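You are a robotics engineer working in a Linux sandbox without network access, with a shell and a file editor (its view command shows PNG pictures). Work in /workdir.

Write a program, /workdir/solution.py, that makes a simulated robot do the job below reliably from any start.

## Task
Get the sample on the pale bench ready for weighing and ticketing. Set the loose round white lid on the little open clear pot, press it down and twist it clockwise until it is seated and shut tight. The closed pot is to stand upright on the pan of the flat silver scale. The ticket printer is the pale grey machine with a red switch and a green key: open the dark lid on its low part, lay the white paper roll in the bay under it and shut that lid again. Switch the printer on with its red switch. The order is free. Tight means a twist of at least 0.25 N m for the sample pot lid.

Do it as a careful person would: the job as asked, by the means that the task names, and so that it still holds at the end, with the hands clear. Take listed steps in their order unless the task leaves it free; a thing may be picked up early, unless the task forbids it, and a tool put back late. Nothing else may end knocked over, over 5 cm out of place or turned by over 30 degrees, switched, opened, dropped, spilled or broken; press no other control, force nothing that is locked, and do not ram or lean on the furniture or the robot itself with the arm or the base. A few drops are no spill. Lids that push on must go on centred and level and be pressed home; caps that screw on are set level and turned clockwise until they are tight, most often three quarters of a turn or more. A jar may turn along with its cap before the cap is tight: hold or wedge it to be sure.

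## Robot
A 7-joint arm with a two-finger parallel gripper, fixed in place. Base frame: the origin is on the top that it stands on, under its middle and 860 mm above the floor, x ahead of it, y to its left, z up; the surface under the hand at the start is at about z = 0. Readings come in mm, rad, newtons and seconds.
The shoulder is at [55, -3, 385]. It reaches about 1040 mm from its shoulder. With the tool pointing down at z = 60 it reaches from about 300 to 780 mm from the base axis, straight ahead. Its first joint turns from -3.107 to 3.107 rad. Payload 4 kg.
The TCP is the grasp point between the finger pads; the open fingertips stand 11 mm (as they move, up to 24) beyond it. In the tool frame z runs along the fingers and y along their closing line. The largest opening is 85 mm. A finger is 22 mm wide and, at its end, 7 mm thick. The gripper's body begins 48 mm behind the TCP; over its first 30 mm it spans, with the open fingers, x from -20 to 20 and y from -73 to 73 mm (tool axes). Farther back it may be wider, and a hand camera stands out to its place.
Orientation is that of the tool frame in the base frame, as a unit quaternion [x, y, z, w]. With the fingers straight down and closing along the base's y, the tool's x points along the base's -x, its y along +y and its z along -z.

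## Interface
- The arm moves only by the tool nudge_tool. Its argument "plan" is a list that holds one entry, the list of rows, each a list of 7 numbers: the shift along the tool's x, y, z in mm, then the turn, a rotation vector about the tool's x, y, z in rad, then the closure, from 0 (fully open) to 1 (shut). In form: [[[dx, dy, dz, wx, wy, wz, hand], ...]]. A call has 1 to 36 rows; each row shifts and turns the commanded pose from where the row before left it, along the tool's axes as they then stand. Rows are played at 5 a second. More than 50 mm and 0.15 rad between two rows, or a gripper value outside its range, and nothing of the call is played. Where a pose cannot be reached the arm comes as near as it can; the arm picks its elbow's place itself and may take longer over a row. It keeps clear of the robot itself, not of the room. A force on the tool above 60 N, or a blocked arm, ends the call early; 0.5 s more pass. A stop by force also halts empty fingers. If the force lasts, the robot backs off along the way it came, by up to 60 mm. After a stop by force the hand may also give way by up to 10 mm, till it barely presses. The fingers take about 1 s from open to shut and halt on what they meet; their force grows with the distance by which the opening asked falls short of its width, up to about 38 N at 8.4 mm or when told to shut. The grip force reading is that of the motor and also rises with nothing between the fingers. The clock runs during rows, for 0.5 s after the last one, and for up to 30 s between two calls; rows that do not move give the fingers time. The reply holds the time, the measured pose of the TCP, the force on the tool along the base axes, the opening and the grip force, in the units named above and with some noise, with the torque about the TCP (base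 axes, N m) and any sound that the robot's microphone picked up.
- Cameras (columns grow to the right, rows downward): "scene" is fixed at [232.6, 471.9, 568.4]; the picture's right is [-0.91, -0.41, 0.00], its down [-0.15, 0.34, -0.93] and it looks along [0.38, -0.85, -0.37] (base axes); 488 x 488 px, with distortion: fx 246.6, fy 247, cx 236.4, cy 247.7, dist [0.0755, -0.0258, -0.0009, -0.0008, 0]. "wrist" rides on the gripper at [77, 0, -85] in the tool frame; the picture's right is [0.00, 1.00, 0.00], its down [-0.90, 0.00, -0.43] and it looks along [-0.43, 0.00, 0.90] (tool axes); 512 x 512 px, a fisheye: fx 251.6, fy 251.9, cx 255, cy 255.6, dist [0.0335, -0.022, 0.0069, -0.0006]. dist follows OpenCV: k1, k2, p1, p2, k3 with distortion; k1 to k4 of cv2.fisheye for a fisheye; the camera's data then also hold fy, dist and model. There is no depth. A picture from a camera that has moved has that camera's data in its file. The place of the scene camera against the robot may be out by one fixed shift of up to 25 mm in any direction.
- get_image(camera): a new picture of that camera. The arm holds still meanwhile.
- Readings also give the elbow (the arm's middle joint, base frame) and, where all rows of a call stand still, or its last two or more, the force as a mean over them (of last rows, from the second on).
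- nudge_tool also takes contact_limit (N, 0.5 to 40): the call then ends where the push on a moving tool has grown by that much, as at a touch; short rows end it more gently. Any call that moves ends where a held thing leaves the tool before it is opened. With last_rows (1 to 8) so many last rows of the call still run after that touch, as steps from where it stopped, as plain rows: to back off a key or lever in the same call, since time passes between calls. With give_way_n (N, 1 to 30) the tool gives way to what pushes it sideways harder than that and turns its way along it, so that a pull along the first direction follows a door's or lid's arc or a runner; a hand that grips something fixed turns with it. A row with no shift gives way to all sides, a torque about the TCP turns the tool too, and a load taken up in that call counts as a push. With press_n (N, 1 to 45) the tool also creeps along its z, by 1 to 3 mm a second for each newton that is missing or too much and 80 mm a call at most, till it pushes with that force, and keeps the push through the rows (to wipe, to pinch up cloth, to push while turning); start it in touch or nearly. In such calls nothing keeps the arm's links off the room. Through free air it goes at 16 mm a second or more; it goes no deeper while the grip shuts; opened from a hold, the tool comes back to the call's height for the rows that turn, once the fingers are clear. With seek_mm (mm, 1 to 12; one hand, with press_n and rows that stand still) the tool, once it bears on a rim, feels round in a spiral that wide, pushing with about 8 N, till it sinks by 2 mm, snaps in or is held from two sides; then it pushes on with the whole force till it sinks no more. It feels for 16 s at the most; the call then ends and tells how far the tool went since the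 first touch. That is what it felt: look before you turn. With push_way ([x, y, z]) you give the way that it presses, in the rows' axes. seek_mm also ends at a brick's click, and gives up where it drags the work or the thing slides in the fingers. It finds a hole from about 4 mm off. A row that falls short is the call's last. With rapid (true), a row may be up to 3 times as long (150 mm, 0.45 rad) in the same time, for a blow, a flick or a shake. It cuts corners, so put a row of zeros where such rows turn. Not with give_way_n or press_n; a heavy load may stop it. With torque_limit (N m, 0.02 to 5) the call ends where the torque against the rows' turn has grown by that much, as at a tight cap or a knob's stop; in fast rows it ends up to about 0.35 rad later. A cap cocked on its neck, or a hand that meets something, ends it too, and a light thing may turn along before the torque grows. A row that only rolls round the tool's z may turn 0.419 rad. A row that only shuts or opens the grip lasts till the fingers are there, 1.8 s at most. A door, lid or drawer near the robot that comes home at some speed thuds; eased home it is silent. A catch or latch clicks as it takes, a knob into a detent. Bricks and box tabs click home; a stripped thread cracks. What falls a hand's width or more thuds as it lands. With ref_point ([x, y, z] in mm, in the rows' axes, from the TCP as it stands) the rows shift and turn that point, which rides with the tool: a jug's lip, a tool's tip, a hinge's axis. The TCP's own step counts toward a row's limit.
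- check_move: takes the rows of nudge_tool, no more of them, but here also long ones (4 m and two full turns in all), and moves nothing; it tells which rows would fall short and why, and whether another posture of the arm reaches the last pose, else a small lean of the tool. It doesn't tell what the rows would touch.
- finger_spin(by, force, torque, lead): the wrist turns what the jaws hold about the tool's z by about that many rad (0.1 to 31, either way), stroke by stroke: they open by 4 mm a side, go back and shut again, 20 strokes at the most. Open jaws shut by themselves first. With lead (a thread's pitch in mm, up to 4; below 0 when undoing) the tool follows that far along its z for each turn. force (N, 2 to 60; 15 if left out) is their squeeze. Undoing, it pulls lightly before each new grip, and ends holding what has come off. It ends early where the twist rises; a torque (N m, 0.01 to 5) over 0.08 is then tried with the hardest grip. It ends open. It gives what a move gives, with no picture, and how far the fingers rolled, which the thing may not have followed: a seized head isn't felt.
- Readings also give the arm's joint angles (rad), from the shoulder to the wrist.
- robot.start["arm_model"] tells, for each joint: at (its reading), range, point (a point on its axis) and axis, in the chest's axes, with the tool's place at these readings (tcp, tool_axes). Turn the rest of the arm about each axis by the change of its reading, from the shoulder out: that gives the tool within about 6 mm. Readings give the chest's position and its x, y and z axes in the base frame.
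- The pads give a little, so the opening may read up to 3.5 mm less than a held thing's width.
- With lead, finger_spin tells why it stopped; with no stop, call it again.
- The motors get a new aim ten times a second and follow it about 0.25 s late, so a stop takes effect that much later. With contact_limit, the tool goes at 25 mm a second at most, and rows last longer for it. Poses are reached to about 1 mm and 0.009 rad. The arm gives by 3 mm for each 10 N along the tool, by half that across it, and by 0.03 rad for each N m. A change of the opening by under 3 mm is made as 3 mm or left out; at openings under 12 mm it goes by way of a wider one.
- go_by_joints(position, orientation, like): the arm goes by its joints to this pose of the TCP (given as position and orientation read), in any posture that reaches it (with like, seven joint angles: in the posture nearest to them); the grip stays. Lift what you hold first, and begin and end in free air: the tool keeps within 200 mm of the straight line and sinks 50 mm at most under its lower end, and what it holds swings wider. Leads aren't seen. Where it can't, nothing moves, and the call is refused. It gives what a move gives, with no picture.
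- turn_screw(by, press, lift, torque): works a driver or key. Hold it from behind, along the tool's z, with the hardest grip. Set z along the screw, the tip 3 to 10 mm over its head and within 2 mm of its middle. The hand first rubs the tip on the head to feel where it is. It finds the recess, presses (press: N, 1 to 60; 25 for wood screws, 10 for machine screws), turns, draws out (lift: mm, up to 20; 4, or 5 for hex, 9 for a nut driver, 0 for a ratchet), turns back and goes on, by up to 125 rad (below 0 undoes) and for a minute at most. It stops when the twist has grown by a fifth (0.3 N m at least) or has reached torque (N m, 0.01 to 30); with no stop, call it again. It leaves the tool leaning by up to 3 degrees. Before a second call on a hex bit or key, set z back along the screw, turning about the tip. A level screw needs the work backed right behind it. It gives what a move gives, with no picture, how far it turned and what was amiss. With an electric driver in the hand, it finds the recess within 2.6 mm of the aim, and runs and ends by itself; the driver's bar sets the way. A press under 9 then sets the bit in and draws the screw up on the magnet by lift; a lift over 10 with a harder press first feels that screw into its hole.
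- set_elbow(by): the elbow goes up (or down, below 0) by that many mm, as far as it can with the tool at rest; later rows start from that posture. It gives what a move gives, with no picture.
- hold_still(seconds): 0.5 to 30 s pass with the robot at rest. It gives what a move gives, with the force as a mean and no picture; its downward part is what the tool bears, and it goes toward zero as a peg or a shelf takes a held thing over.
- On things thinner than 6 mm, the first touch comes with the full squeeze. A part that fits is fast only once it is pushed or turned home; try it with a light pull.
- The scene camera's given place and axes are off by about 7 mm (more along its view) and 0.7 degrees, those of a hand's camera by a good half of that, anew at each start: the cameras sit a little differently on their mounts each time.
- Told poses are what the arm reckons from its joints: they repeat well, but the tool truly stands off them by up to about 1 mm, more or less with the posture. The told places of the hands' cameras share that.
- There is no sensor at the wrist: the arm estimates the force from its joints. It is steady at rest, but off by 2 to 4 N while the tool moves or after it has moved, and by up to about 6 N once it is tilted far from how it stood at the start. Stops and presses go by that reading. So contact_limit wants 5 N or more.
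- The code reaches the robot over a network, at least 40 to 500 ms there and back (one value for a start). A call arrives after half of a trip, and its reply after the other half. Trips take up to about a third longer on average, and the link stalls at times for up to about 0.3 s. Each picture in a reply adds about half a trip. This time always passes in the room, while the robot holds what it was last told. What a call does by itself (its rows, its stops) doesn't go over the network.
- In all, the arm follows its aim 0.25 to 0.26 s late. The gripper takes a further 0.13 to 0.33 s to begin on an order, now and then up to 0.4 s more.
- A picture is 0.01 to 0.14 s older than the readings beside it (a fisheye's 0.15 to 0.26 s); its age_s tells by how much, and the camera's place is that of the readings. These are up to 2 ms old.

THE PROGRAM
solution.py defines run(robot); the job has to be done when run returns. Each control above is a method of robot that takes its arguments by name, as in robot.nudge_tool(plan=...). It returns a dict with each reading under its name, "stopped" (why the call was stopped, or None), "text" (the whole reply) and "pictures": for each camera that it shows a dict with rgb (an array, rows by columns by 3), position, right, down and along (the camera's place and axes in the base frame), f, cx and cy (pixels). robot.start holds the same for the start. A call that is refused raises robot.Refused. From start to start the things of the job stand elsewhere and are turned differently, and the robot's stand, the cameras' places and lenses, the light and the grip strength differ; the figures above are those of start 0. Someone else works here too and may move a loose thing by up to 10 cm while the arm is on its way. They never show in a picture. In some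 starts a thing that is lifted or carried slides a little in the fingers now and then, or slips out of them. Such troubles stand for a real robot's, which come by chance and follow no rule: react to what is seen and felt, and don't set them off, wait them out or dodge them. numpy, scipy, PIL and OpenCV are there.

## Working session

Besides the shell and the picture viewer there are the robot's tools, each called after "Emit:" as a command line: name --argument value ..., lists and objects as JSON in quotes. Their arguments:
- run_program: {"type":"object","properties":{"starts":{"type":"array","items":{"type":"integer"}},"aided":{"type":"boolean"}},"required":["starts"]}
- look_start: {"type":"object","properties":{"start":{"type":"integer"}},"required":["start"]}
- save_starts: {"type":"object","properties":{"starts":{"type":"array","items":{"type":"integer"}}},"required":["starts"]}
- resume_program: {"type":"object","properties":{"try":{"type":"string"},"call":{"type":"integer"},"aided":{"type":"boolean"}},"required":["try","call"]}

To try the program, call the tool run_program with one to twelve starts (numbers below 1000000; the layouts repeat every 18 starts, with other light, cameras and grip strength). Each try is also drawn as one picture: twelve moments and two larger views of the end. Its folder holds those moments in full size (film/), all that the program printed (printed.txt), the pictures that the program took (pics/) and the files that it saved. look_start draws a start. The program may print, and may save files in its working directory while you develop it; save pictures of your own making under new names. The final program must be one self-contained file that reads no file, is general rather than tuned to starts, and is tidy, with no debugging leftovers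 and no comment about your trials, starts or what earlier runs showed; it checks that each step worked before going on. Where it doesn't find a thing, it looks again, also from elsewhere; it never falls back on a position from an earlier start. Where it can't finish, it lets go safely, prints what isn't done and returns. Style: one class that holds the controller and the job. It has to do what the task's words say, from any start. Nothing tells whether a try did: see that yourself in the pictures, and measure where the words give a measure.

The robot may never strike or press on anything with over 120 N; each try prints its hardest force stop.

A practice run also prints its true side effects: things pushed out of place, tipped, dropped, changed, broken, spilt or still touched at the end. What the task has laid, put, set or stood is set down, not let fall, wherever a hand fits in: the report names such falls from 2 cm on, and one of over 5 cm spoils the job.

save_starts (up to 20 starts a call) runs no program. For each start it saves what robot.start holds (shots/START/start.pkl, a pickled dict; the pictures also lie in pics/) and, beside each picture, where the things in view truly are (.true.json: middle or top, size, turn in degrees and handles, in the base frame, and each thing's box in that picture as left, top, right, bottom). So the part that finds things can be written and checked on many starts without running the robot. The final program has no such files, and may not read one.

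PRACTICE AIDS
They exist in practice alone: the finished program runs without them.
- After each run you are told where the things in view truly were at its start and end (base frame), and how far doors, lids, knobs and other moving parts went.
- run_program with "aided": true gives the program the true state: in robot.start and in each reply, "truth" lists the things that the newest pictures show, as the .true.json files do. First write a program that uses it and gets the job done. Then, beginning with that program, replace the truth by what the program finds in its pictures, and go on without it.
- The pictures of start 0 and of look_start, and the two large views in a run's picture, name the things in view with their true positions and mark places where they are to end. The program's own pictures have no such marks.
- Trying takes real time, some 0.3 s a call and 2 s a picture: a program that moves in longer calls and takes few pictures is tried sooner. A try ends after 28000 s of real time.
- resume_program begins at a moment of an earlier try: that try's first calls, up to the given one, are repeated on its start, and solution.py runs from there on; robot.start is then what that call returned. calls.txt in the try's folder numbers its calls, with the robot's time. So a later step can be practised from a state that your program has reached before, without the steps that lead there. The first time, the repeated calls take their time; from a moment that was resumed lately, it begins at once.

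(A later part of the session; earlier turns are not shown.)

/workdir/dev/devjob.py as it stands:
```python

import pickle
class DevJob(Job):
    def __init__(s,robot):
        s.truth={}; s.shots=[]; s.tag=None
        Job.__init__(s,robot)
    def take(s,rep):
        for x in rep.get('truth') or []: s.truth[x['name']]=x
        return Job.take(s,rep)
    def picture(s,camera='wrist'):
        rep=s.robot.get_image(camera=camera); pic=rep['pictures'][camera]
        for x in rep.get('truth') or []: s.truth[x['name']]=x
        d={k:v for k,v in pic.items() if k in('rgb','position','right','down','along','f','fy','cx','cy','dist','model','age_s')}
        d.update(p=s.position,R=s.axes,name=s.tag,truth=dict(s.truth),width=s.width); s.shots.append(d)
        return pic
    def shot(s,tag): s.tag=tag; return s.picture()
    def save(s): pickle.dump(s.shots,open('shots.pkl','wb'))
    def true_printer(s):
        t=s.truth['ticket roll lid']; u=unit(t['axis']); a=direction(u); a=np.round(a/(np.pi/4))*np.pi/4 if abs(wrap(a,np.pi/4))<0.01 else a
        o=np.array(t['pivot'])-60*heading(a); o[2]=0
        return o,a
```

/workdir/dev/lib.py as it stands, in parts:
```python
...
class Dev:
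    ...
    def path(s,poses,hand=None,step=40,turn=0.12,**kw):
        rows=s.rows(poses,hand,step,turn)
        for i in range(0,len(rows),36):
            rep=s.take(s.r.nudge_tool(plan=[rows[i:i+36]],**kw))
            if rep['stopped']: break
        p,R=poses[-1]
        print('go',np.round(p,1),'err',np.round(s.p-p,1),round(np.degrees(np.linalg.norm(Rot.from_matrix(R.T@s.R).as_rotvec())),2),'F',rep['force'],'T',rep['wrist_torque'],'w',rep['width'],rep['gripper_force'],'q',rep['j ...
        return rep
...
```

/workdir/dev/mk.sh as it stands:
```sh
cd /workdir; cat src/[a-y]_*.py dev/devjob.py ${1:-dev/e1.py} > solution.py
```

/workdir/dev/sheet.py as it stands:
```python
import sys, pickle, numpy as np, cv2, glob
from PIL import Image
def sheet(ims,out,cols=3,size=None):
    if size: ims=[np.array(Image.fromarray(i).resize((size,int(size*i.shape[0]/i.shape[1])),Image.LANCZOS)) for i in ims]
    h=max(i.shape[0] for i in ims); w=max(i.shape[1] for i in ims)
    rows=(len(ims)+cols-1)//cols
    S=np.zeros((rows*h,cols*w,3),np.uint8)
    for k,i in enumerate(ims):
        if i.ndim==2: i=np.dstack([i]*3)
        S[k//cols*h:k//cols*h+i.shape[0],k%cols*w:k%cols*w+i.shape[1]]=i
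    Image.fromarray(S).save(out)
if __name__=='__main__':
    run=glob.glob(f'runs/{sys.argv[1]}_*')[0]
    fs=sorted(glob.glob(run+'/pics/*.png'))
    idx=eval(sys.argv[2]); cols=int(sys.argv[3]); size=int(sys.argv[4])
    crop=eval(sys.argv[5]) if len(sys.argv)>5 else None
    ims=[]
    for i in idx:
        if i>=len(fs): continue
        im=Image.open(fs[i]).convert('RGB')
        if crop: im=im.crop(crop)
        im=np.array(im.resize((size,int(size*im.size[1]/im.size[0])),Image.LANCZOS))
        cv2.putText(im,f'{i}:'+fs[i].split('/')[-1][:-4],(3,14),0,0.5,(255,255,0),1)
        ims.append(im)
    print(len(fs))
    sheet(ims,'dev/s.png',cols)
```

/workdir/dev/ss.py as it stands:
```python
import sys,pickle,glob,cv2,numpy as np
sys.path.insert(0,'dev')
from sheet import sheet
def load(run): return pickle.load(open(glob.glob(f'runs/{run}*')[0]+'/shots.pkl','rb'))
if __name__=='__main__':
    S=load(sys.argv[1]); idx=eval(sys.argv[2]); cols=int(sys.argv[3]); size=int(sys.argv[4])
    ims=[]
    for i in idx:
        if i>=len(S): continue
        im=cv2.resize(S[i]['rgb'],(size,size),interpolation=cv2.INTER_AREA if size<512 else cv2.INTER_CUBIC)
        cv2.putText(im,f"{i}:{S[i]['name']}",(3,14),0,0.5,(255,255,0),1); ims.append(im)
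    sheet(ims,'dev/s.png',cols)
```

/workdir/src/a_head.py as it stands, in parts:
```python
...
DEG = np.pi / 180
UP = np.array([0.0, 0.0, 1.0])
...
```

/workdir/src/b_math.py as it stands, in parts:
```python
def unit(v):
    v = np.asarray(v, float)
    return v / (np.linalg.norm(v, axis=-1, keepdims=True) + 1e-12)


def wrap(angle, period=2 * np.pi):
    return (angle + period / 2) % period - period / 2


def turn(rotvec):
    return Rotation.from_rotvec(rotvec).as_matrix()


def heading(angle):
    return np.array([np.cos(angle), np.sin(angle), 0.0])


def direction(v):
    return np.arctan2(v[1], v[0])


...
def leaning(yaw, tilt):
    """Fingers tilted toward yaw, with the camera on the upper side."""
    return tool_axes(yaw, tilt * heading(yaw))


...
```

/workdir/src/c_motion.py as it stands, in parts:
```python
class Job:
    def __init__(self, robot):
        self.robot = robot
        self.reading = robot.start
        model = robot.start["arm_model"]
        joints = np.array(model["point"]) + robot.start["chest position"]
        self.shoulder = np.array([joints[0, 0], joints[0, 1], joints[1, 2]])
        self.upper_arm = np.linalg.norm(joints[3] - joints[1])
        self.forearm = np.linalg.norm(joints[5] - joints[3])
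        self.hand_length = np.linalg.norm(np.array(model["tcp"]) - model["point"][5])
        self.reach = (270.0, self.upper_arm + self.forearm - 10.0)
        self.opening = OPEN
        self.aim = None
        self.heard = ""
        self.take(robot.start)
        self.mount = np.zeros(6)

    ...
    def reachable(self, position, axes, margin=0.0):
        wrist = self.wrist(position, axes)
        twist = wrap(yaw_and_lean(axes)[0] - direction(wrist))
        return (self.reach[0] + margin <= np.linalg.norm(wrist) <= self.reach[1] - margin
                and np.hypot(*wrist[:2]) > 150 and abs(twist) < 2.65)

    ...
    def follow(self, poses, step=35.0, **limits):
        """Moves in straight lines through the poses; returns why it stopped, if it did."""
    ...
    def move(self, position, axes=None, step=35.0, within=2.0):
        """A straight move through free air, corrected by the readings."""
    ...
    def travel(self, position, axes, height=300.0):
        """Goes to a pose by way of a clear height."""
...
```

View /workdir/dev/s.png

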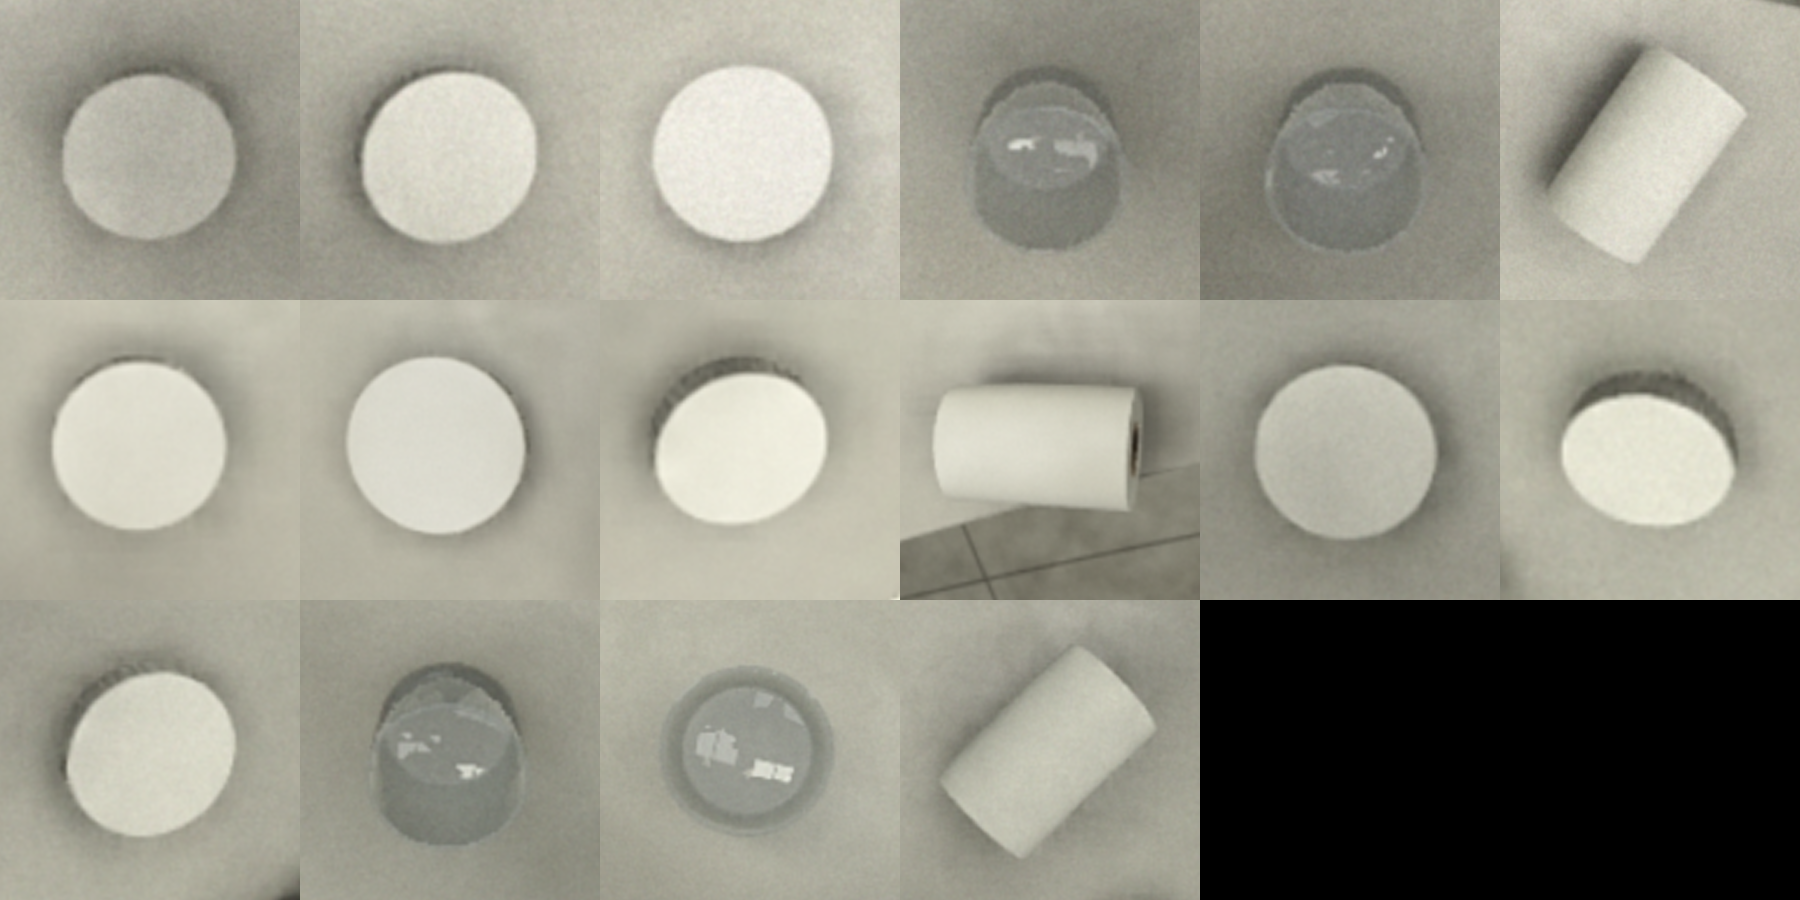

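```bash
cd /workdir; mv src/c_motion.py src/m_motion.py; cat > src/d_vision.py <<'E'


def project(view, points):
    """Pixels of points in a fisheye view."""
    local = (points - view["eye"]) @ view["axes"]
    off_axis = np.hypot(local[..., 0], local[..., 1]) + 1e-9
    angle = np.arctan2(off_axis, local[..., 2])
    scale = angle * np.polyval([*view["dist"][::-1], 1.0], angle ** 2) / off_axis
    return local[..., :2] * scale[..., None] * [view["f"], view["fy"]] + [view["cx"], view["cy"]]


def sample(image, pixels):
    flat = pixels.reshape(-1, 2).astype(np.float32)
    padded = np.resize(flat, (len(flat) // 1024 + 1, 1024, 2))
    values = cv2.remap(image, padded, None, cv2.INTER_LINEAR)
    return values.reshape(-1, *image.shape[2:])[:len(flat)].reshape(*pixels.shape[:-1], *image.shape[2:])


def edges(points, along, brighter):
    """Rows of a point on an edge, the edge's direction and the way to its brighter side."""
    return np.hstack(np.broadcast_arrays(points, unit(along), unit(brighter)))


def line(start, end, brighter, spacing=6.0):
    span = np.subtract(end, start)
    count = max(2, int(np.linalg.norm(span) / spacing))
    return edges(start + np.outer((np.arange(count) + 0.5) / count, span), span, brighter)


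def ring(radius, height, count=40):
    """A level circle that is brighter inside."""
    out = np.array([heading(a) for a in np.arange(count) * 2 * np.pi / count])
    return edges(radius * out + UP * height, np.cross(UP, out), -out)


def cylinder(eye, radius, low, high):
    """The silhouette of a bright cylinder on the z axis, as seen from eye."""
    parts = []
    for height, end_seen in ((low, eye[2] < low), (high, eye[2] > high)):
        rim = ring(radius, height)
        rim[:, 6:] = unit(UP * (low + high) / 2 - rim[:, :3])
        parts.append(rim[(rim[:, :2] @ eye[:2] > radius ** 2) != end_seen])
    if np.hypot(*eye[:2]) > radius:
        for side in (-1, 1):
            out = heading(direction(eye) + side * np.arccos(radius / np.hypot(*eye[:2])))
            parts.append(line(radius * out + UP * low, radius * out + UP * high, -out, 4.0))
    return np.vstack(parts)


def placed(outline, pose):
    origin, axes = pose
    return np.hstack([outline[:, :3] @ axes.T + origin, outline[:, 3:6] @ axes.T, outline[:, 6:] @ axes.T])


def seen_edges(view, outline):
    """Pixels of edge points and their normals toward the brighter side."""
    pixels = project(view, outline[..., :3])
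    along = unit(project(view, outline[..., :3] + outline[..., 3:6]) - pixels)
    normals = along[..., ::-1] * [1, -1]
    side = ((project(view, outline[..., :3] + outline[..., 6:]) - pixels) * normals).sum(-1)
    return pixels, normals * np.sign(side)[..., None]


def nearest_steps(image, pixels, normals, reach):
    """Distance along each normal to the best step up in brightness, and that step's relative height."""
    offsets = np.arange(-np.ceil(2 * reach) - 3, np.ceil(2 * reach) + 4) / 2
    profile = sample(image, pixels[:, None] + offsets[:, None] * normals[:, None])
    slope, offsets = profile[:, 2:] - profile[:, :-2], offsets[1:-1]
    peaks = (slope[:, 1:-1] >= slope[:, :-2]) & (slope[:, 1:-1] >= slope[:, 2:])
    merit = peaks * np.sqrt(np.maximum(slope[:, 1:-1], 0)) * np.exp(-0.5 * (offsets[1:-1] / reach) ** 2)
    rows, best = np.arange(len(pixels)), merit.argmax(1) + 1
    before, peak, after = (slope[rows, best + k] for k in (-1, 0, 1))
    shift = np.clip(0.25 * (after - before) / (2 * peak - before - after + 1e-6), -0.5, 0.5)
    return offsets[best] + shift, (merit.max(1) > 0) * peak / (profile[rows, best + 1] + 10)


def shifted(pose, change):
    """A pose after a shift and a turn in its own axes."""
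    origin, axes = pose
    return origin + axes @ change[:3], axes @ turn(change[3:])


def fit(views, outline_from, pose, slack, reach=8.0, channel="grey"):
    """Lays an outline on the edges in some views.

    slack tells how far each of the pose's six freedoms may be off. Returns the pose and the share of the
    outline that has an edge under it.
    """
    slack = np.array(slack, float)
    free = np.diag(slack)[slack > 0]
    drift = np.zeros(len(free))
    for reach in np.geomspace(reach, 1.5, 7):
        rates, gaps, heights = [], [], []
        for view in views:
            outline = outline_from((view["eye"] - pose[0]) @ pose[1])
            pixels, normals = seen_edges(view, placed(outline, pose))
            clear = sample(view["clear"], pixels) > 0.99
            points, pixels, normals = outline[clear, :3], pixels[clear], normals[clear]
            if len(points) == 0:
                continue
            gap, height = nearest_steps(view[channel], pixels, normals, reach)
            moved = np.array([points @ axes.T + origin for origin, axes in (shifted(pose, 0.01 * f) for f in free)])
            rates.append(100 * ((project(view, moved) - pixels) * normals).sum(-1).T)
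            gaps.append(gap)
            heights.append(height)
        if sum(map(len, gaps)) < 12:
            return pose, 0.0
        rates, gaps, heights = map(np.concatenate, (rates, gaps, heights))
        step = np.zeros(len(free))
        for scale in (reach, reach / 2, reach / 4, reach / 4):
            weights = np.clip(heights / 0.04, 0, 1) / (1 + ((gaps - rates @ step) / scale) ** 2) ** 2
            step = np.linalg.solve(rates.T * weights @ rates + np.eye(len(free)), rates.T * weights @ gaps - drift)
        drift += step
        pose = shifted(pose, step @ free)
    return pose, np.mean((np.abs(gaps - rates @ step) < 1.0) & (heights > 0.015))
E
cat > dev/vis.py <<'E'
import sys,glob; sys.path.insert(0,'dev')
from ss import load; from sheet import sheet
for f in sorted(glob.glob('src/[a-l]_*.py')): exec(open(f).read())
np.set_printoptions(precision=2,suppress=True,linewidth=170)
def mkview(s,mount=np.zeros(6)):
    A=np.array([s['right'],s['down'],s['along']]).T; U,_,V=np.linalg.svd(A); A=U@V
    eye,axes=shifted((np.array(s['position'],float),A),mount)
    rgb=cv2.GaussianBlur(s['rgb'].astype(np.float32),(0,0),0.7)
    yy,xx=np.mgrid[:512,:512]
    return dict(s,eye=eye,axes=axes,grey=rgb.mean(2),smooth=rgb,clear=(np.hypot(xx-255,yy-255.6)<285).astype(np.float32))
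def draw(view,outline,pose,im=None,z=3,col=(255,0,0)):
    if im is None: im=cv2.resize(view['rgb'],None,fx=z,fy=z,interpolation=cv2.INTER_CUBIC)
    px,n=seen_edges(view,placed(outline,pose))
    for p,q in zip(px,n):
        p=(p+0.5)*z-0.5; cv2.circle(im,(int(round(p[0])),int(round(p[1]))),1,col,-1)
    return im
E
cat > dev/cal.py <<'E'
exec(open('dev/vis.py').read())
from scipy.optimize import least_squares
def calib(run,verbose=True,r0=25.3):
    S=[s for s in load(run) if s['name']=='sample pot lid']
    c0=np.array(S[-1]['truth']['sample pot lid']['centre'],float)*[1,1,0]
    obs=[]
    for s in S:
        v=mkview(s); R=ring(r0,12,80)
        pose,q=fit([v],lambda e:R,(c0,np.eye(3)),[10,10,10,0,0,0],14)
        px,n=seen_edges(v,placed(R,pose)); g,h=nearest_steps(v['grey'],px,n,1.5)
        obs.append((v,px+g[:,None]*n,n,h>0.015,q))
    def res(x):
        out=[]
        for v,p,n,ok,q in obs:
            e,a=shifted((v['eye'],v['axes']),x[:6]*[1,1,1,DEG,DEG,DEG])
            m=project(dict(v,eye=e,axes=a),ring(x[8],12,80)[:,:3]+[x[6],x[7],0])
            out.append(((m-p)*n).sum(1)[ok])
        return np.concatenate(out+[x[:3]/4,x[3:6]/0.4])
    r=least_squares(res,np.r_[np.zeros(6),c0[:2],r0],loss='soft_l1',f_scale=0.5)
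    if verbose: print(run,'mount',r.x[:6],'centre err',r.x[6:8]-c0[:2],'r',round(r.x[8],2),'rms',np.std(r.fun).round(3),'q',np.array([o[4] for o in obs]))
    return r.x[:6]*[1,1,1,DEG,DEG,DEG]
if __name__=='__main__':
    for r in sys.argv[1:]: calib(r)
E
python3 dev/cal.py 012_start9 012_start10 012_start12
```

```text
012_start9 mount [ 1.25 -0.1   0.29  0.25 -0.02  0.14] centre err [-0.34  0.38] r 25.25 rms 0.234 q [1. 1. 1. 1. 1. 1. 1. 1. 1.]
012_start10 mount [ 4.22  1.66 -0.02 -0.06 -0.19 -0.24] centre err [-0.3   0.22] r 25.19 rms 0.221 q [1. 1. 1. 1. 1. 1. 1. 1. 1.]
012_start12 mount [ 2.77  0.14 -1.32  0.06 -0.57 -0.03] centre err [ 0.35 -0.58] r 25.37 rms 0.422 q [1. 1. 1. 1. 1. 1. 1. 1. 1.]
```

```bash
cd /workdir; cat > dev/g1.py <<'E'
exec(open('dev/vis.py').read())
S=load('012_start10')
st=np.array([s['rgb'] for s in S]).astype(np.float32)
m=np.percentile(st,80,axis=0)
im=np.clip((m/255)**0.6*300,0,255).astype(np.uint8)[280:512,0:512]
z=3.5
im=cv2.resize(im,None,fx=z,fy=z,interpolation=cv2.INTER_CUBIC)
for x in range(0,512,20): cv2.putText(im,str(x),(int((x+.5)*z)-10,10),0,0.35,(255,0,0),1); im[12:20,int((x+.5)*z)]=(255,0,0)
for y in range(300,512,20): cv2.putText(im,str(y),(0,int((y-280+.5)*z)+3),0,0.35,(255,0,0),1); im[int((y-280+.5)*z),25:35]=(255,0,0)
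sheet([im],'dev/s.png',1)
print([s['width'] for s in S])
E
python3 dev/g1.py
```

```text
[85.0, 85.0, 85.0, 85.0, 85.0, 85.0, 85.0, 85.0, 85.0, 85.0, 85.0, 85.0, 85.0, 85.0, 85.0, 85.0, 85.0, 85.0]
```

View /workdir/dev/s.png

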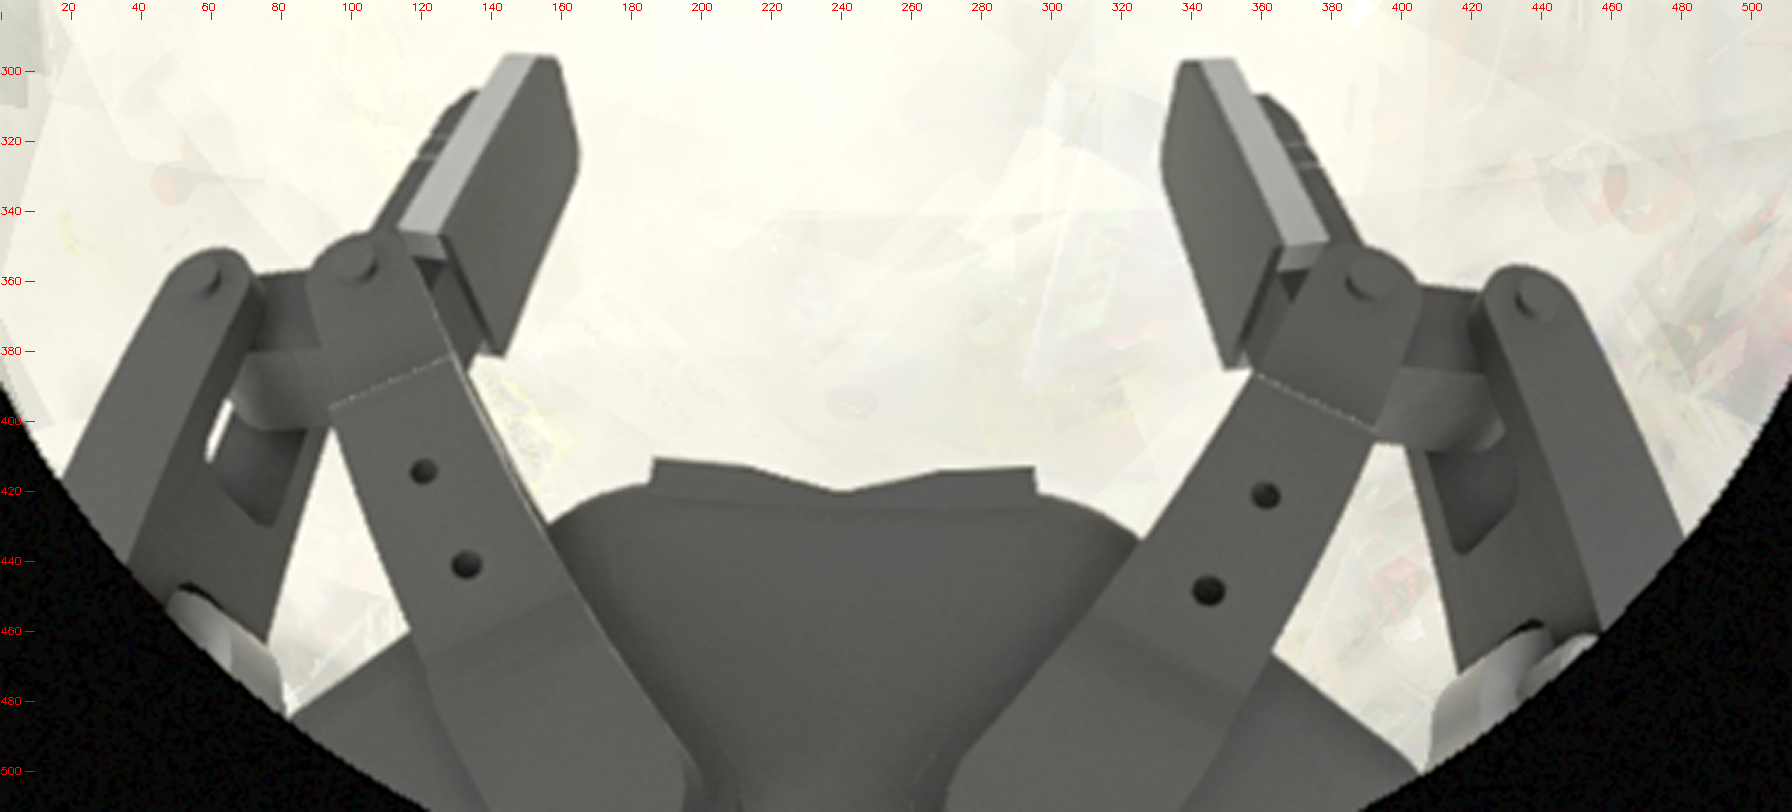

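```bash
cd /workdir; cat > dev/lay.py <<'E'
import json,pickle,numpy as np,glob
for n in range(18):
    st=pickle.load(open(f'shots/{n}/start.pkl','rb'))
    T={}
    for f in glob.glob(f'shots/{n}/pics/*.true.json'):
        for t in json.load(open(f))['things']: T[t['name']]=t
    J=np.array(st['arm_model']['point'])+st['chest position']; sh=J[0,:2]
    t=T['ticket roll lid']; u=np.array(t['axis']); a=np.round(np.arctan2(u[1],u[0])/(np.pi/4))*np.pi/4; u=np.array([np.cos(a),np.sin(a)]); v=np.array([-u[1],u[0]])
    o=np.array(t['pivot'][:2])-60*u
    P=lambda a,b:o+a*u+b*v
    pol=lambda p:'%4d@%4d'%(np.hypot(*(np.array(p[:2])-sh)),np.degrees(np.arctan2(p[1]-sh[1],p[0]-sh[0])))
    inP=lambda p:'(%4d,%4d)'%((np.array(p[:2])-o)@u,(np.array(p[:2])-o)@v)
    r=T['ticket roll']
    print('%2d'%n,'sh',sh.round(),inP(sh),'pot',pol(T['sample pot']['centre']),inP(T['sample pot']['centre']),'lid',pol(P(-160,463)),'pan',pol(P(-320,245)),'bay',pol(P(2,56)),'u',int(np.degrees(a)),'roll',pol(r['centre']),inP(r['centre']),int(r['yaw']),'tcp',np.round(st['position']))
E
python3 dev/lay.py
```

```text
 0 sh [60. -0.] (-619, 552) pot  242@ -24 (-400, 451) lid  468@ -11 pan  429@ -45 bay  796@ -38 u 0 roll  599@  -3 ( -22, 515) 48 tcp [ 232. -363.  403.]
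 1 sh [60.  0.] (-670, 503) pot  522@   4 (-149, 541) lid  511@  -4 pan  434@ -36 bay  807@ -33 u 0 roll  634@  -6 ( -40, 427) 152 tcp [ 404. -304.  416.]
 2 sh [60.  0.] (-619, 503) pot  331@  14 (-299, 588) lid  461@  -4 pan  395@ -40 bay  765@ -35 u 0 roll  618@   0 (  -1, 502) -174 tcp [ 208. -410.  433.]
 3 sh [60.  0.] (-670, 503) pot  255@  32 (-455, 640) lid  511@  -4 pan  434@ -36 bay  807@ -33 u 0 roll  723@  -2 (  53, 470) 55 tcp [449. 145. 462.]
 4 sh [60. -0.] (-620, 502) pot  286@   2 (-334, 513) lid  462@  -4 pan  395@ -40 bay  766@ -35 u 0 roll  569@  11 ( -62, 614) -103 tcp [ 266. -402.  396.]
 5 sh [60.  0.] (-670, 503) pot  369@ -12 (-309, 426) lid  511@  -4 pan  434@ -36 bay  807@ -33 u 0 roll  833@   0 ( 163, 493) -74 tcp [ 316. -334.  466.]
 6 sh [60.  0.] (-620, 503) pot  349@ -11 (-277, 436) lid  461@  -4 pan  395@ -40 bay  766@ -35 u 0 roll  682@   7 (  57, 590) 117 tcp [ 489. -238.  384.]
 7 sh [60.  0.] (-620, 503) pot  258@  32 (-403, 643) lid  461@  -4 pan  395@ -40 bay  765@ -35 u 0 roll  623@  -2 (   3, 480) 53 tcp [ 331. -313.  408.]
 8 sh [60.  0.] (-587, 510) pot  498@  52 ( -93, 573) lid  430@  38 pan  377@   0 bay  744@   7 u 45 roll  729@  37 ( 135, 416) -106 tcp [471. 271. 424.]
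 9 sh [60. -0.] (-688, 595) pot  272@ -66 (-434, 494) lid  544@ -59 pan  508@ -88 bay  875@ -83 u -45 roll  806@ -45 ( 118, 587) 15 tcp [ 392. -240.  432.]
10 sh [60. -0.] (-638, 460) pot  257@  61 (-391, 533) lid  478@  45 pan  384@  10 bay  757@  12 u 45 roll  716@  58 (  57, 630) -153 tcp [429. 308. 394.]
11 sh [60. -0.] (-620, 502) pot  380@  -7 (-243, 452) lid  461@  -4 pan  395@ -40 bay  765@ -35 u 0 roll  613@   5 ( -10, 565) -110 tcp [503. 206. 429.]
12 sh [60.  0.] ( 160, 503) pot  634@  -1 (-474, 515) lid  322@   7 pan  545@  28 bay  474@  70 u 180 roll  269@ -13 (-102, 564) 171 tcp [431.  88. 474.]
13 sh [60.  0.] (-637, 460) pot  236@  38 (-402, 435) lid  477@  45 pan  383@  10 bay  756@  12 u 45 roll  708@  43 (  69, 442) -6 tcp [496. 223. 430.]
14 sh [60. -0.] (-670, 502) pot  361@  14 (-320, 591) lid  511@  -4 pan  434@ -36 bay  807@ -33 u 0 roll  866@  -3 ( 195, 454) -127 tcp [521. 135. 430.]
15 sh [60.  0.] (-620, 503) pot  346@  19 (-294, 621) lid  461@  -4 pan  395@ -40 bay  765@ -35 u 0 roll  854@  -1 ( 234, 487) -84 tcp [514. 177. 422.]
16 sh [60.  0.] (-620, 503) pot  371@   9 (-254, 564) lid  461@  -4 pan  395@ -40 bay  765@ -35 u 0 roll  555@   4 ( -66, 546) -102 tcp [ 426. -338.  420.]
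17 sh [60.  0.] (-638, 545) pot  248@ -53 (-392, 507) lid  485@ -54 pan  437@ -88 bay  805@ -82 u -45 roll  705@ -43 (  67, 562) -171 tcp [ -32. -375.  456.]
```

```bash
cd /workdir; python3 dev/ss.py 005_start12 "range(24)" 6 300; python3 -c "
import pickle,numpy as np
st=pickle.load(open('shots/0/start.pkl','rb')); print(np.round(st['arm_model']['range'],3).tolist())"
```

```text
[[-3.054, 3.054], [-2.199, 2.199], [-3.054, 3.054], [0.035, 2.531], [-3.054, 3.054], [-2.042, 2.042], [-3.054, 3.054]]
```

View /workdir/dev/s.png

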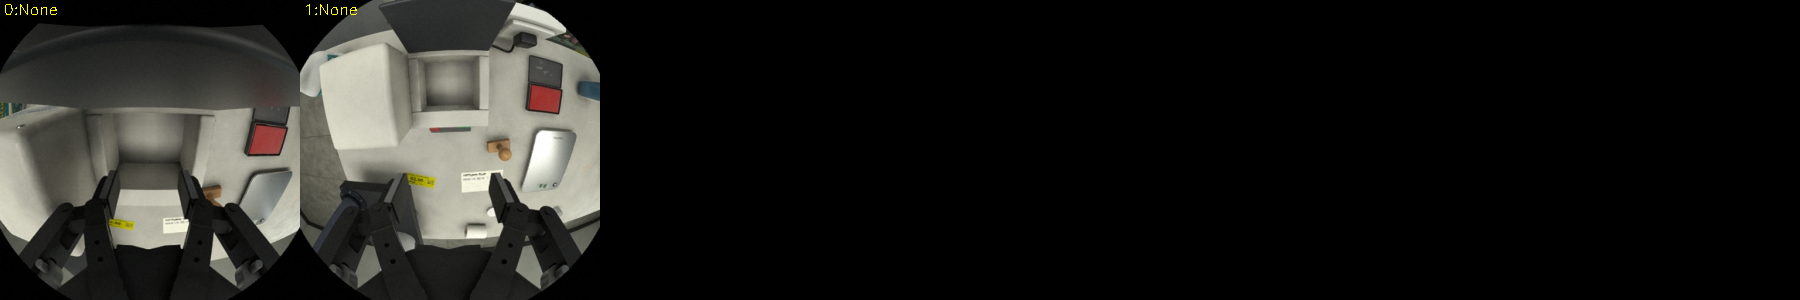

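```bash
cd /workdir; sed -i 's/self.reach = (270.0,/self.reach = (255.0,/' src/m_motion.py; cat >> dev/devjob.py <<'E'
    def t_open(s):
        o,a=s.true_printer(); F=turn(UP*a); R=leaning(a-60*DEG,60*DEG); at=lambda *x:o+F@np.array(x,float)-R@[11,0,24]
        s.opening=0; s.travel(at(6,190,200),R,320)
        s.follow([(at(6,160,98),R),(at(6,140,98),R)])
        s.follow([(at(6,140,120),R)]+[(at(6,120*np.cos(t*DEG),110+120*np.sin(t*DEG)),R) for t in (15,30,45,60,75,90,101)],10)
        s.move(at(6,80,280),R); s.opening=85
E
cat > dev/e2.py <<'E'
def run(robot):
    j=DevJob(robot)
    def go(p,R,h,tag):
        if not j.reachable(p,R): print('unreach',tag); return False
        ok=j.travel(p,R,h)
        if not ok: print('short',tag,np.round(j.position-p),j.reading['joint angles'])
        j.shot(tag); return True
    j.shot('start')
    o,a=j.true_printer(); F=turn(UP*a)
    def view(off,tilt,back,tag,c=(0,60,105)):
        R=leaning(a+(off-90)*DEG,tilt*DEG); c=o+F@np.array(c,float)
        go(c-R@[60,0,back],R,300,tag)
    for off,tilt,back in ((0,50,170),(50,50,170),(30,70,150)): view(off,tilt,back,'shut',(0,130,90))
    j.t_open()
    for off,tilt,back in ((0,30,130),(30,30,130),(60,35,130),(90,40,150),(0,55,130),(45,55,130),(20,15,150),(-25,35,150)): view(off,tilt,back,'open')
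    j.save()
E
sh dev/mk.sh dev/e2.py
```

```text
(no output)
```

Emit:
run_program --starts '[10,12]' --aided true

```text
start 10: the program ran to its end; ended at 95 s after 51 calls; force stops 0; side effects: none; picture: runs/013_start10/film.png
truly, at the start (base frame, mm): sample pot middle [182.0, 226.0, 20.0], turned 132.0 degrees; check scale pan top [437.0, 72.0, 18.0], turned -135.0 degrees; ticket roll lid middle [792.0, 172.0, 110.0], turned to -0.0 degrees (shut 0.0, open 105.0); ticket roll middle [432.0, 612.0, 26.0], turned -153.0 degrees; ticket station power switch middle [762.0, 247.0, 72.0], turned to -8.0 degrees (shut -8.0, open 8.0); sample pot lid middle [396.0, 339.0, 6.0], turned -135.0 degrees; return slip card middle [534.0, 286.0, 0.0], turned -131.0 degrees; rubber stamp middle [601.0, 177.0, 39.0], turned -125.0 degrees; check scale tare button middle [325.0, 107.0, 19.0], slid to -0.0 (shut 0.0, open 2.0); check scale middle [424.0, 85.0, 9.0], turned -135.0 degrees; green print key middle [723.0, 207.0, 73.0], slid to -0.0 (shut 0.0, open 4.0)
truly, at the end (base frame, mm): sample pot middle [182.0, 226.0, 20.0], turned 132.0 degrees; check scale pan top [437.0, 72.0, 18.0], turned -135.0 degrees; ticket roll lid middle [848.0, 115.0, 172.0], turned to 103.8 degrees (shut 0.0, open 105.0); ticket roll middle [432.0, 612.0, 26.0], turned -153.0 degrees; ticket roll bay top [798.0, 167.0, 35.0], turned -135.0 degrees; ticket station power switch middle [762.0, 247.0, 72.0], turned to -8.0 degrees (shut -8.0, open 8.0); green print key middle [723.0, 207.0, 73.0], slid to -0.0 (shut 0.0, open 4.0); price ticket station middle [822.0, 226.0, 95.0], turned -135.0 degrees; rubber stamp middle [601.0, 177.0, 39.0], turned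 -125.0 degrees; price ticket station plug middle [776.0, -13.0, 85.0], turned -135.0 degrees; price ticket station cord middle [790.0, 34.0, 14.0]; return slip card middle [534.0, 286.0, 0.0], turned -131.0 degrees; old yellow offer ticket middle [672.0, 417.0, 0.0], turned -147.0 degrees; ink pad middle [636.0, -28.0, 8.0], turned -135.0 degrees; spray bottle trigger middle [1037.0, 361.0, 225.0], turned to -0.0 degrees (shut 0.0, open 20.0); check scale middle [424.0, 85.0, 9.0], turned -135.0 degrees
truly, parts that move: ticket roll lid turns from 0 (shut) to 105 (open) degrees: -0 at the start, -0 to 103.8 on the way, 103.8 at the end; ticket station power switch turns from -8 (shut) to 8 (open) degrees: -8 at the start, -8 to -8 on the way, -8 at the end; check scale tare button slides from 0 (shut) to 2 (open) mm: -0 at the start, -0 to -0 on the way, -0 at the end; green print key slides from 0 (shut) to 4 (open) mm: -0 at the start, -0 to -0 on the way, -0 at the end; spray bottle trigger turns from 0 (shut) to 20 (open) degrees: -0 at the start, -0 to -0 on the way, -0 at the end; slate blue tester bottle pump slides from 0 (shut) to 8 (open) mm: -0 at the start, -0 to -0 on the way, -0 at the end
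unreach open

start 12: the program ran to its end; ended at 57 s after 37 calls; force stops 0; side effects: none; picture: runs/013_start12/film.png
truly, at the start (base frame, mm): sample pot middle [694.0, -13.0, 20.0], turned 120.0 degrees; check scale pan top [540.0, 258.0, 18.0], turned 0.0 degrees; ticket roll lid middle [219.0, 439.0, 110.0], turned to -0.0 degrees (shut 0.0, open 105.0); ticket roll middle [322.0, -61.0, 26.0], turned 171.0 degrees; ticket station power switch middle [187.0, 364.0, 72.0], turned to -8.0 degrees (shut -8.0, open 8.0)
truly, at the end (base frame, mm): sample pot middle [694.0, -13.0, 20.0], turned 120.0 degrees; check scale pan top [540.0, 258.0, 18.0], turned 0.0 degrees; ticket roll lid middle [219.0, 519.0, 172.0], turned to 104.2 degrees (shut 0.0, open 105.0); ticket roll middle [322.0, -61.0, 26.0], turned 171.0 degrees; ticket roll bay top [217.0, 447.0, 35.0], turned 0.0 degrees; ticket station power switch middle [187.0, 364.0, 72.0], turned to -8.0 degrees (shut -8.0, open 8.0); green print key middle [242.0, 365.0, 73.0], slid to -0.0 (shut 0.0, open 4.0); price ticket station middle [159.0, 422.0, 95.0], turned 0.0 degrees; rubber stamp middle [350.0, 300.0, 39.0], turned 10.0 degrees; price ticket station plug middle [360.0, 558.0, 85.0], turned 0.0 degrees; price ticket station cord middle [317.0, 534.0, 14.0]; return slip card middle [320.0, 175.0, 0.0], turned 4.0 degrees; old yellow offer ticket middle [130.0, 180.0, 0.0], turned -12.0 degrees; ink pad middle [470.0, 470.0, 8.0], turned 0.0 degrees; check scale middle [540.0, 240.0, 9.0], turned 0.0 degrees; spray bottle middle [-70.0, 510.0, 135.0], turned 60.0 degrees
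truly, parts that move: ticket roll lid turns from 0 (shut) to 105 (open) degrees: -0 at the start, -0 to 104.2 on the way, 104.2 at the end; ticket station power switch turns from -8 (shut) to 8 (open) degrees: -8 at the start, -8 to -8 on the way, -8 at the end; green print key slides from 0 (shut) to 4 (open) mm: -0 at the start, -0 to -0 on the way, -0 at the end; slate blue tester bottle pump slides from 0 (shut) to 8 (open) mm: -0 at the start, -0 to -0 on the way, -0 at the end; spray bottle trigger turns from 0 (shut) to 20 (open) degrees: -0 at the start, -0 to -0 on the way, -0 at the end
unreach shut
unreach open
unreach open
unreach open
```

```bash
cd /workdir; python3 dev/ss.py 013_start10 "range(1,13)" 4 450
```

```text
(no output)
```

View /workdir/dev/s.png

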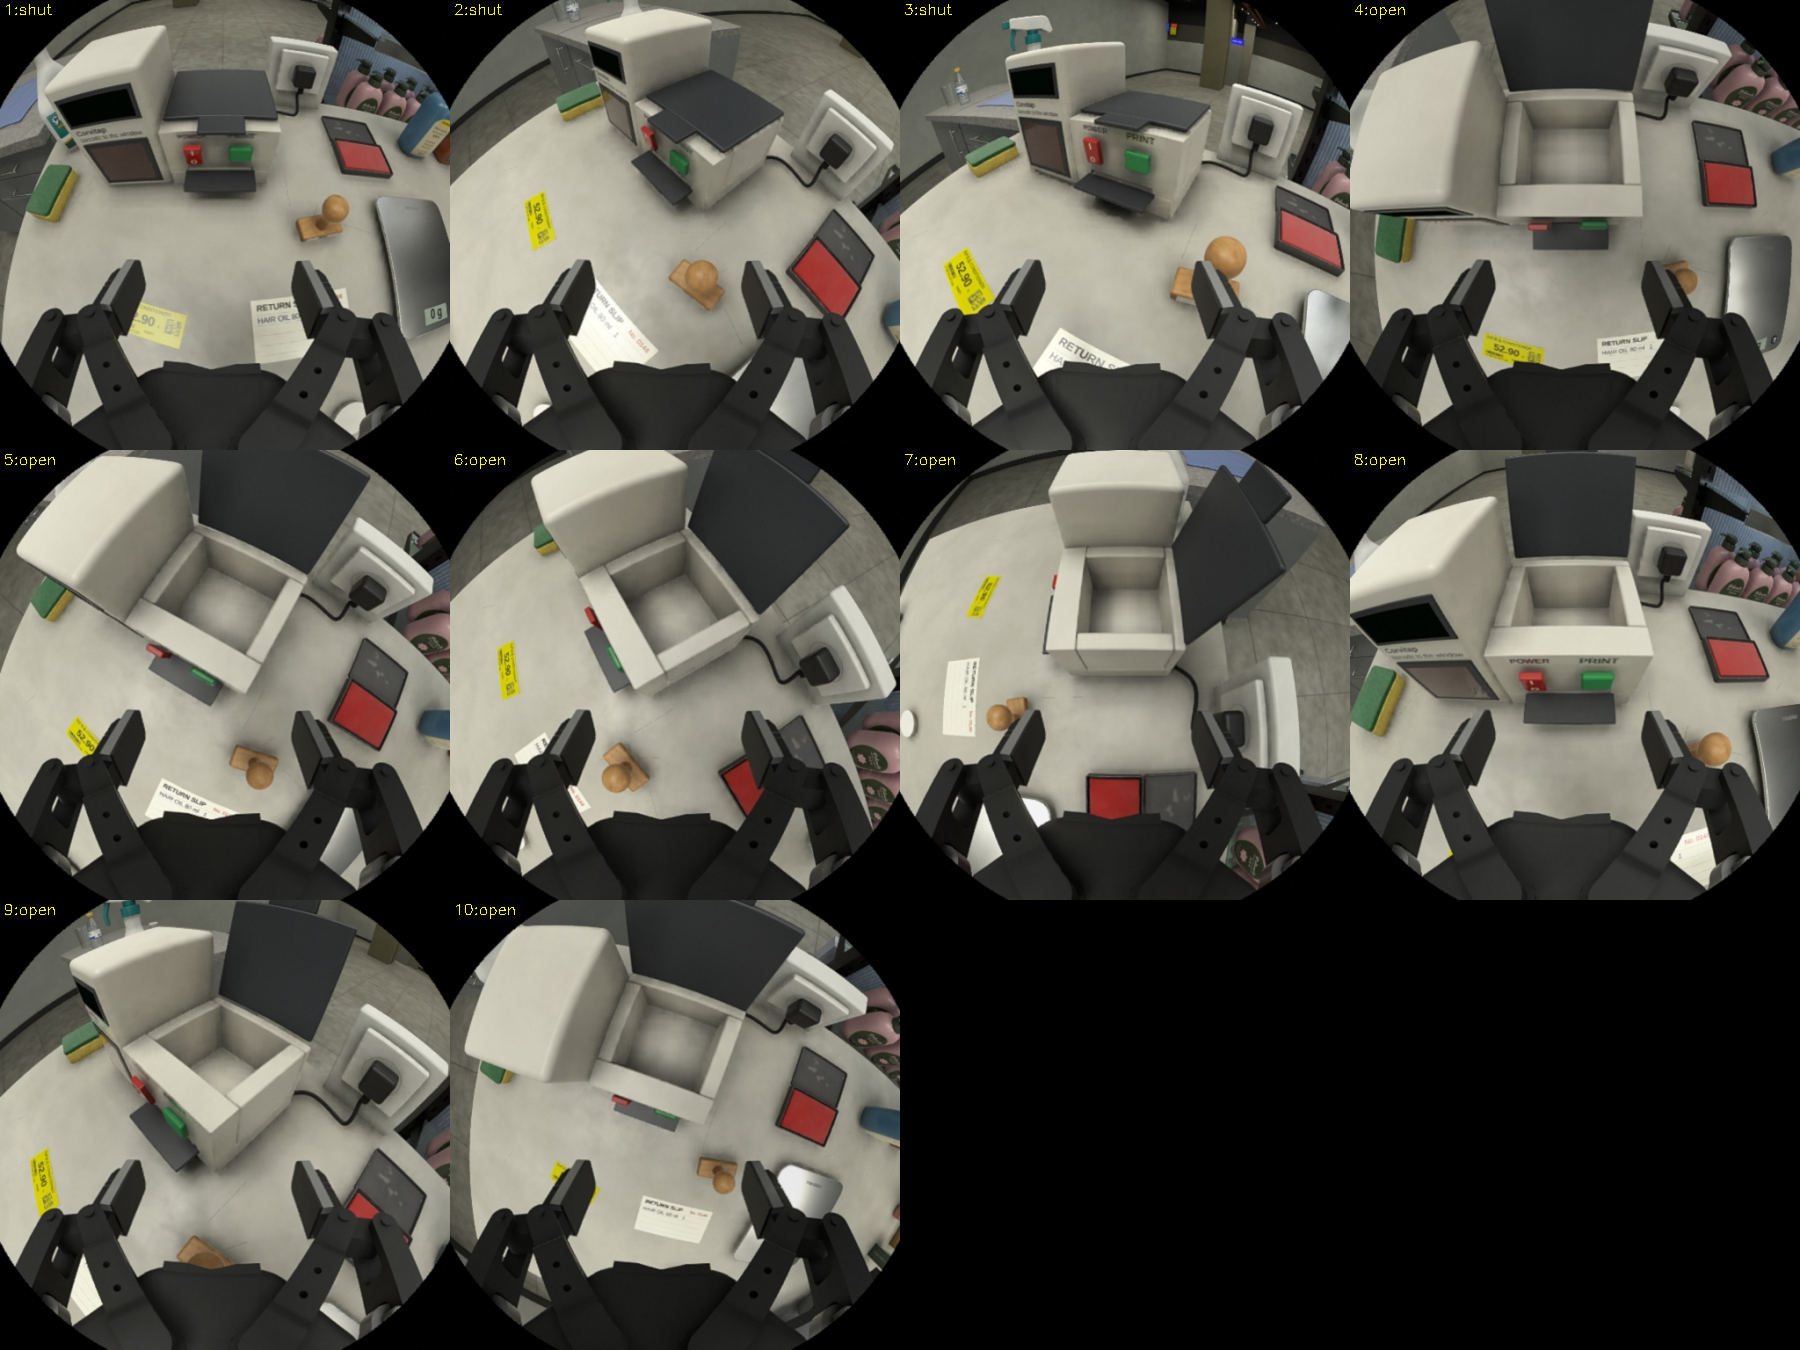

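```bash
cd /workdir; cat >> dev/vis.py <<'E'
def true_printer(s):
    t=s['truth']['ticket roll lid']; u=unit(t['axis']); a=direction(u); a=np.round(a/(np.pi/4))*np.pi/4 if abs(wrap(a,np.pi/4))<0.01 else a
    o=np.array(t['pivot'])-60*heading(a); o[2]=0
    return o,turn(UP*a)
def ortho(v,o,eu,ev,ur,vr,res=0.5,grid=20):
    u=np.arange(ur[0],ur[1],res); w=np.arange(vr[1],vr[0],-res)
    X=np.asarray(o)+u[None,:,None]*np.asarray(eu)+w[:,None,None]*np.asarray(ev)
    m=project(v,X).astype(np.float32)
    im=cv2.remap(v['rgb'],m[...,0],m[...,1],cv2.INTER_CUBIC)
    if grid:
        for g in range(int(np.ceil(ur[0]/grid))*grid,int(ur[1]),grid):
            x=int(round((g-ur[0])/res)); im[::6,x]=(255,0,0); cv2.putText(im,str(g),(x-8,10),0,0.33,(0,255,255),1)
        for g in range(int(np.ceil((vr[0]+1)/grid))*grid,int(vr[1]),grid):
            y=int(round((vr[1]-g)/res)); im[y,::6]=(255,0,0); cv2.putText(im,str(g),(0,y+3),0,0.33,(0,255,255),1)
    return im
MOUNT={9:[1.25,-0.1,0.29,0.25,-0.02,0.14],10:[4.22,1.66,-0.02,-0.06,-0.19,-0.24],12:[2.77,0.14,-1.32,0.06,-0.57,-0.03]}
MOUNT={k:np.array(m)*[1,1,1,DEG,DEG,DEG] for k,m in MOUNT.items()}
E
cat > dev/g2.py <<'E'
exec(open('dev/vis.py').read())
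S=load('013_start10'); V=[mkview(s,MOUNT[10]) for s in S]; o,F=true_printer(S[0]); u,v,z=F.T
ims=[ortho(V[i],o+z*h,u,v,(-90,90),(-20,160),0.3,10) for i,h in ((4,105),(7,105),(4,35),(10,35),(1,113),(2,113))]
sheet(ims,'dev/s.png',3)
E
python3 dev/g2.py
```

```text
(no output)
```

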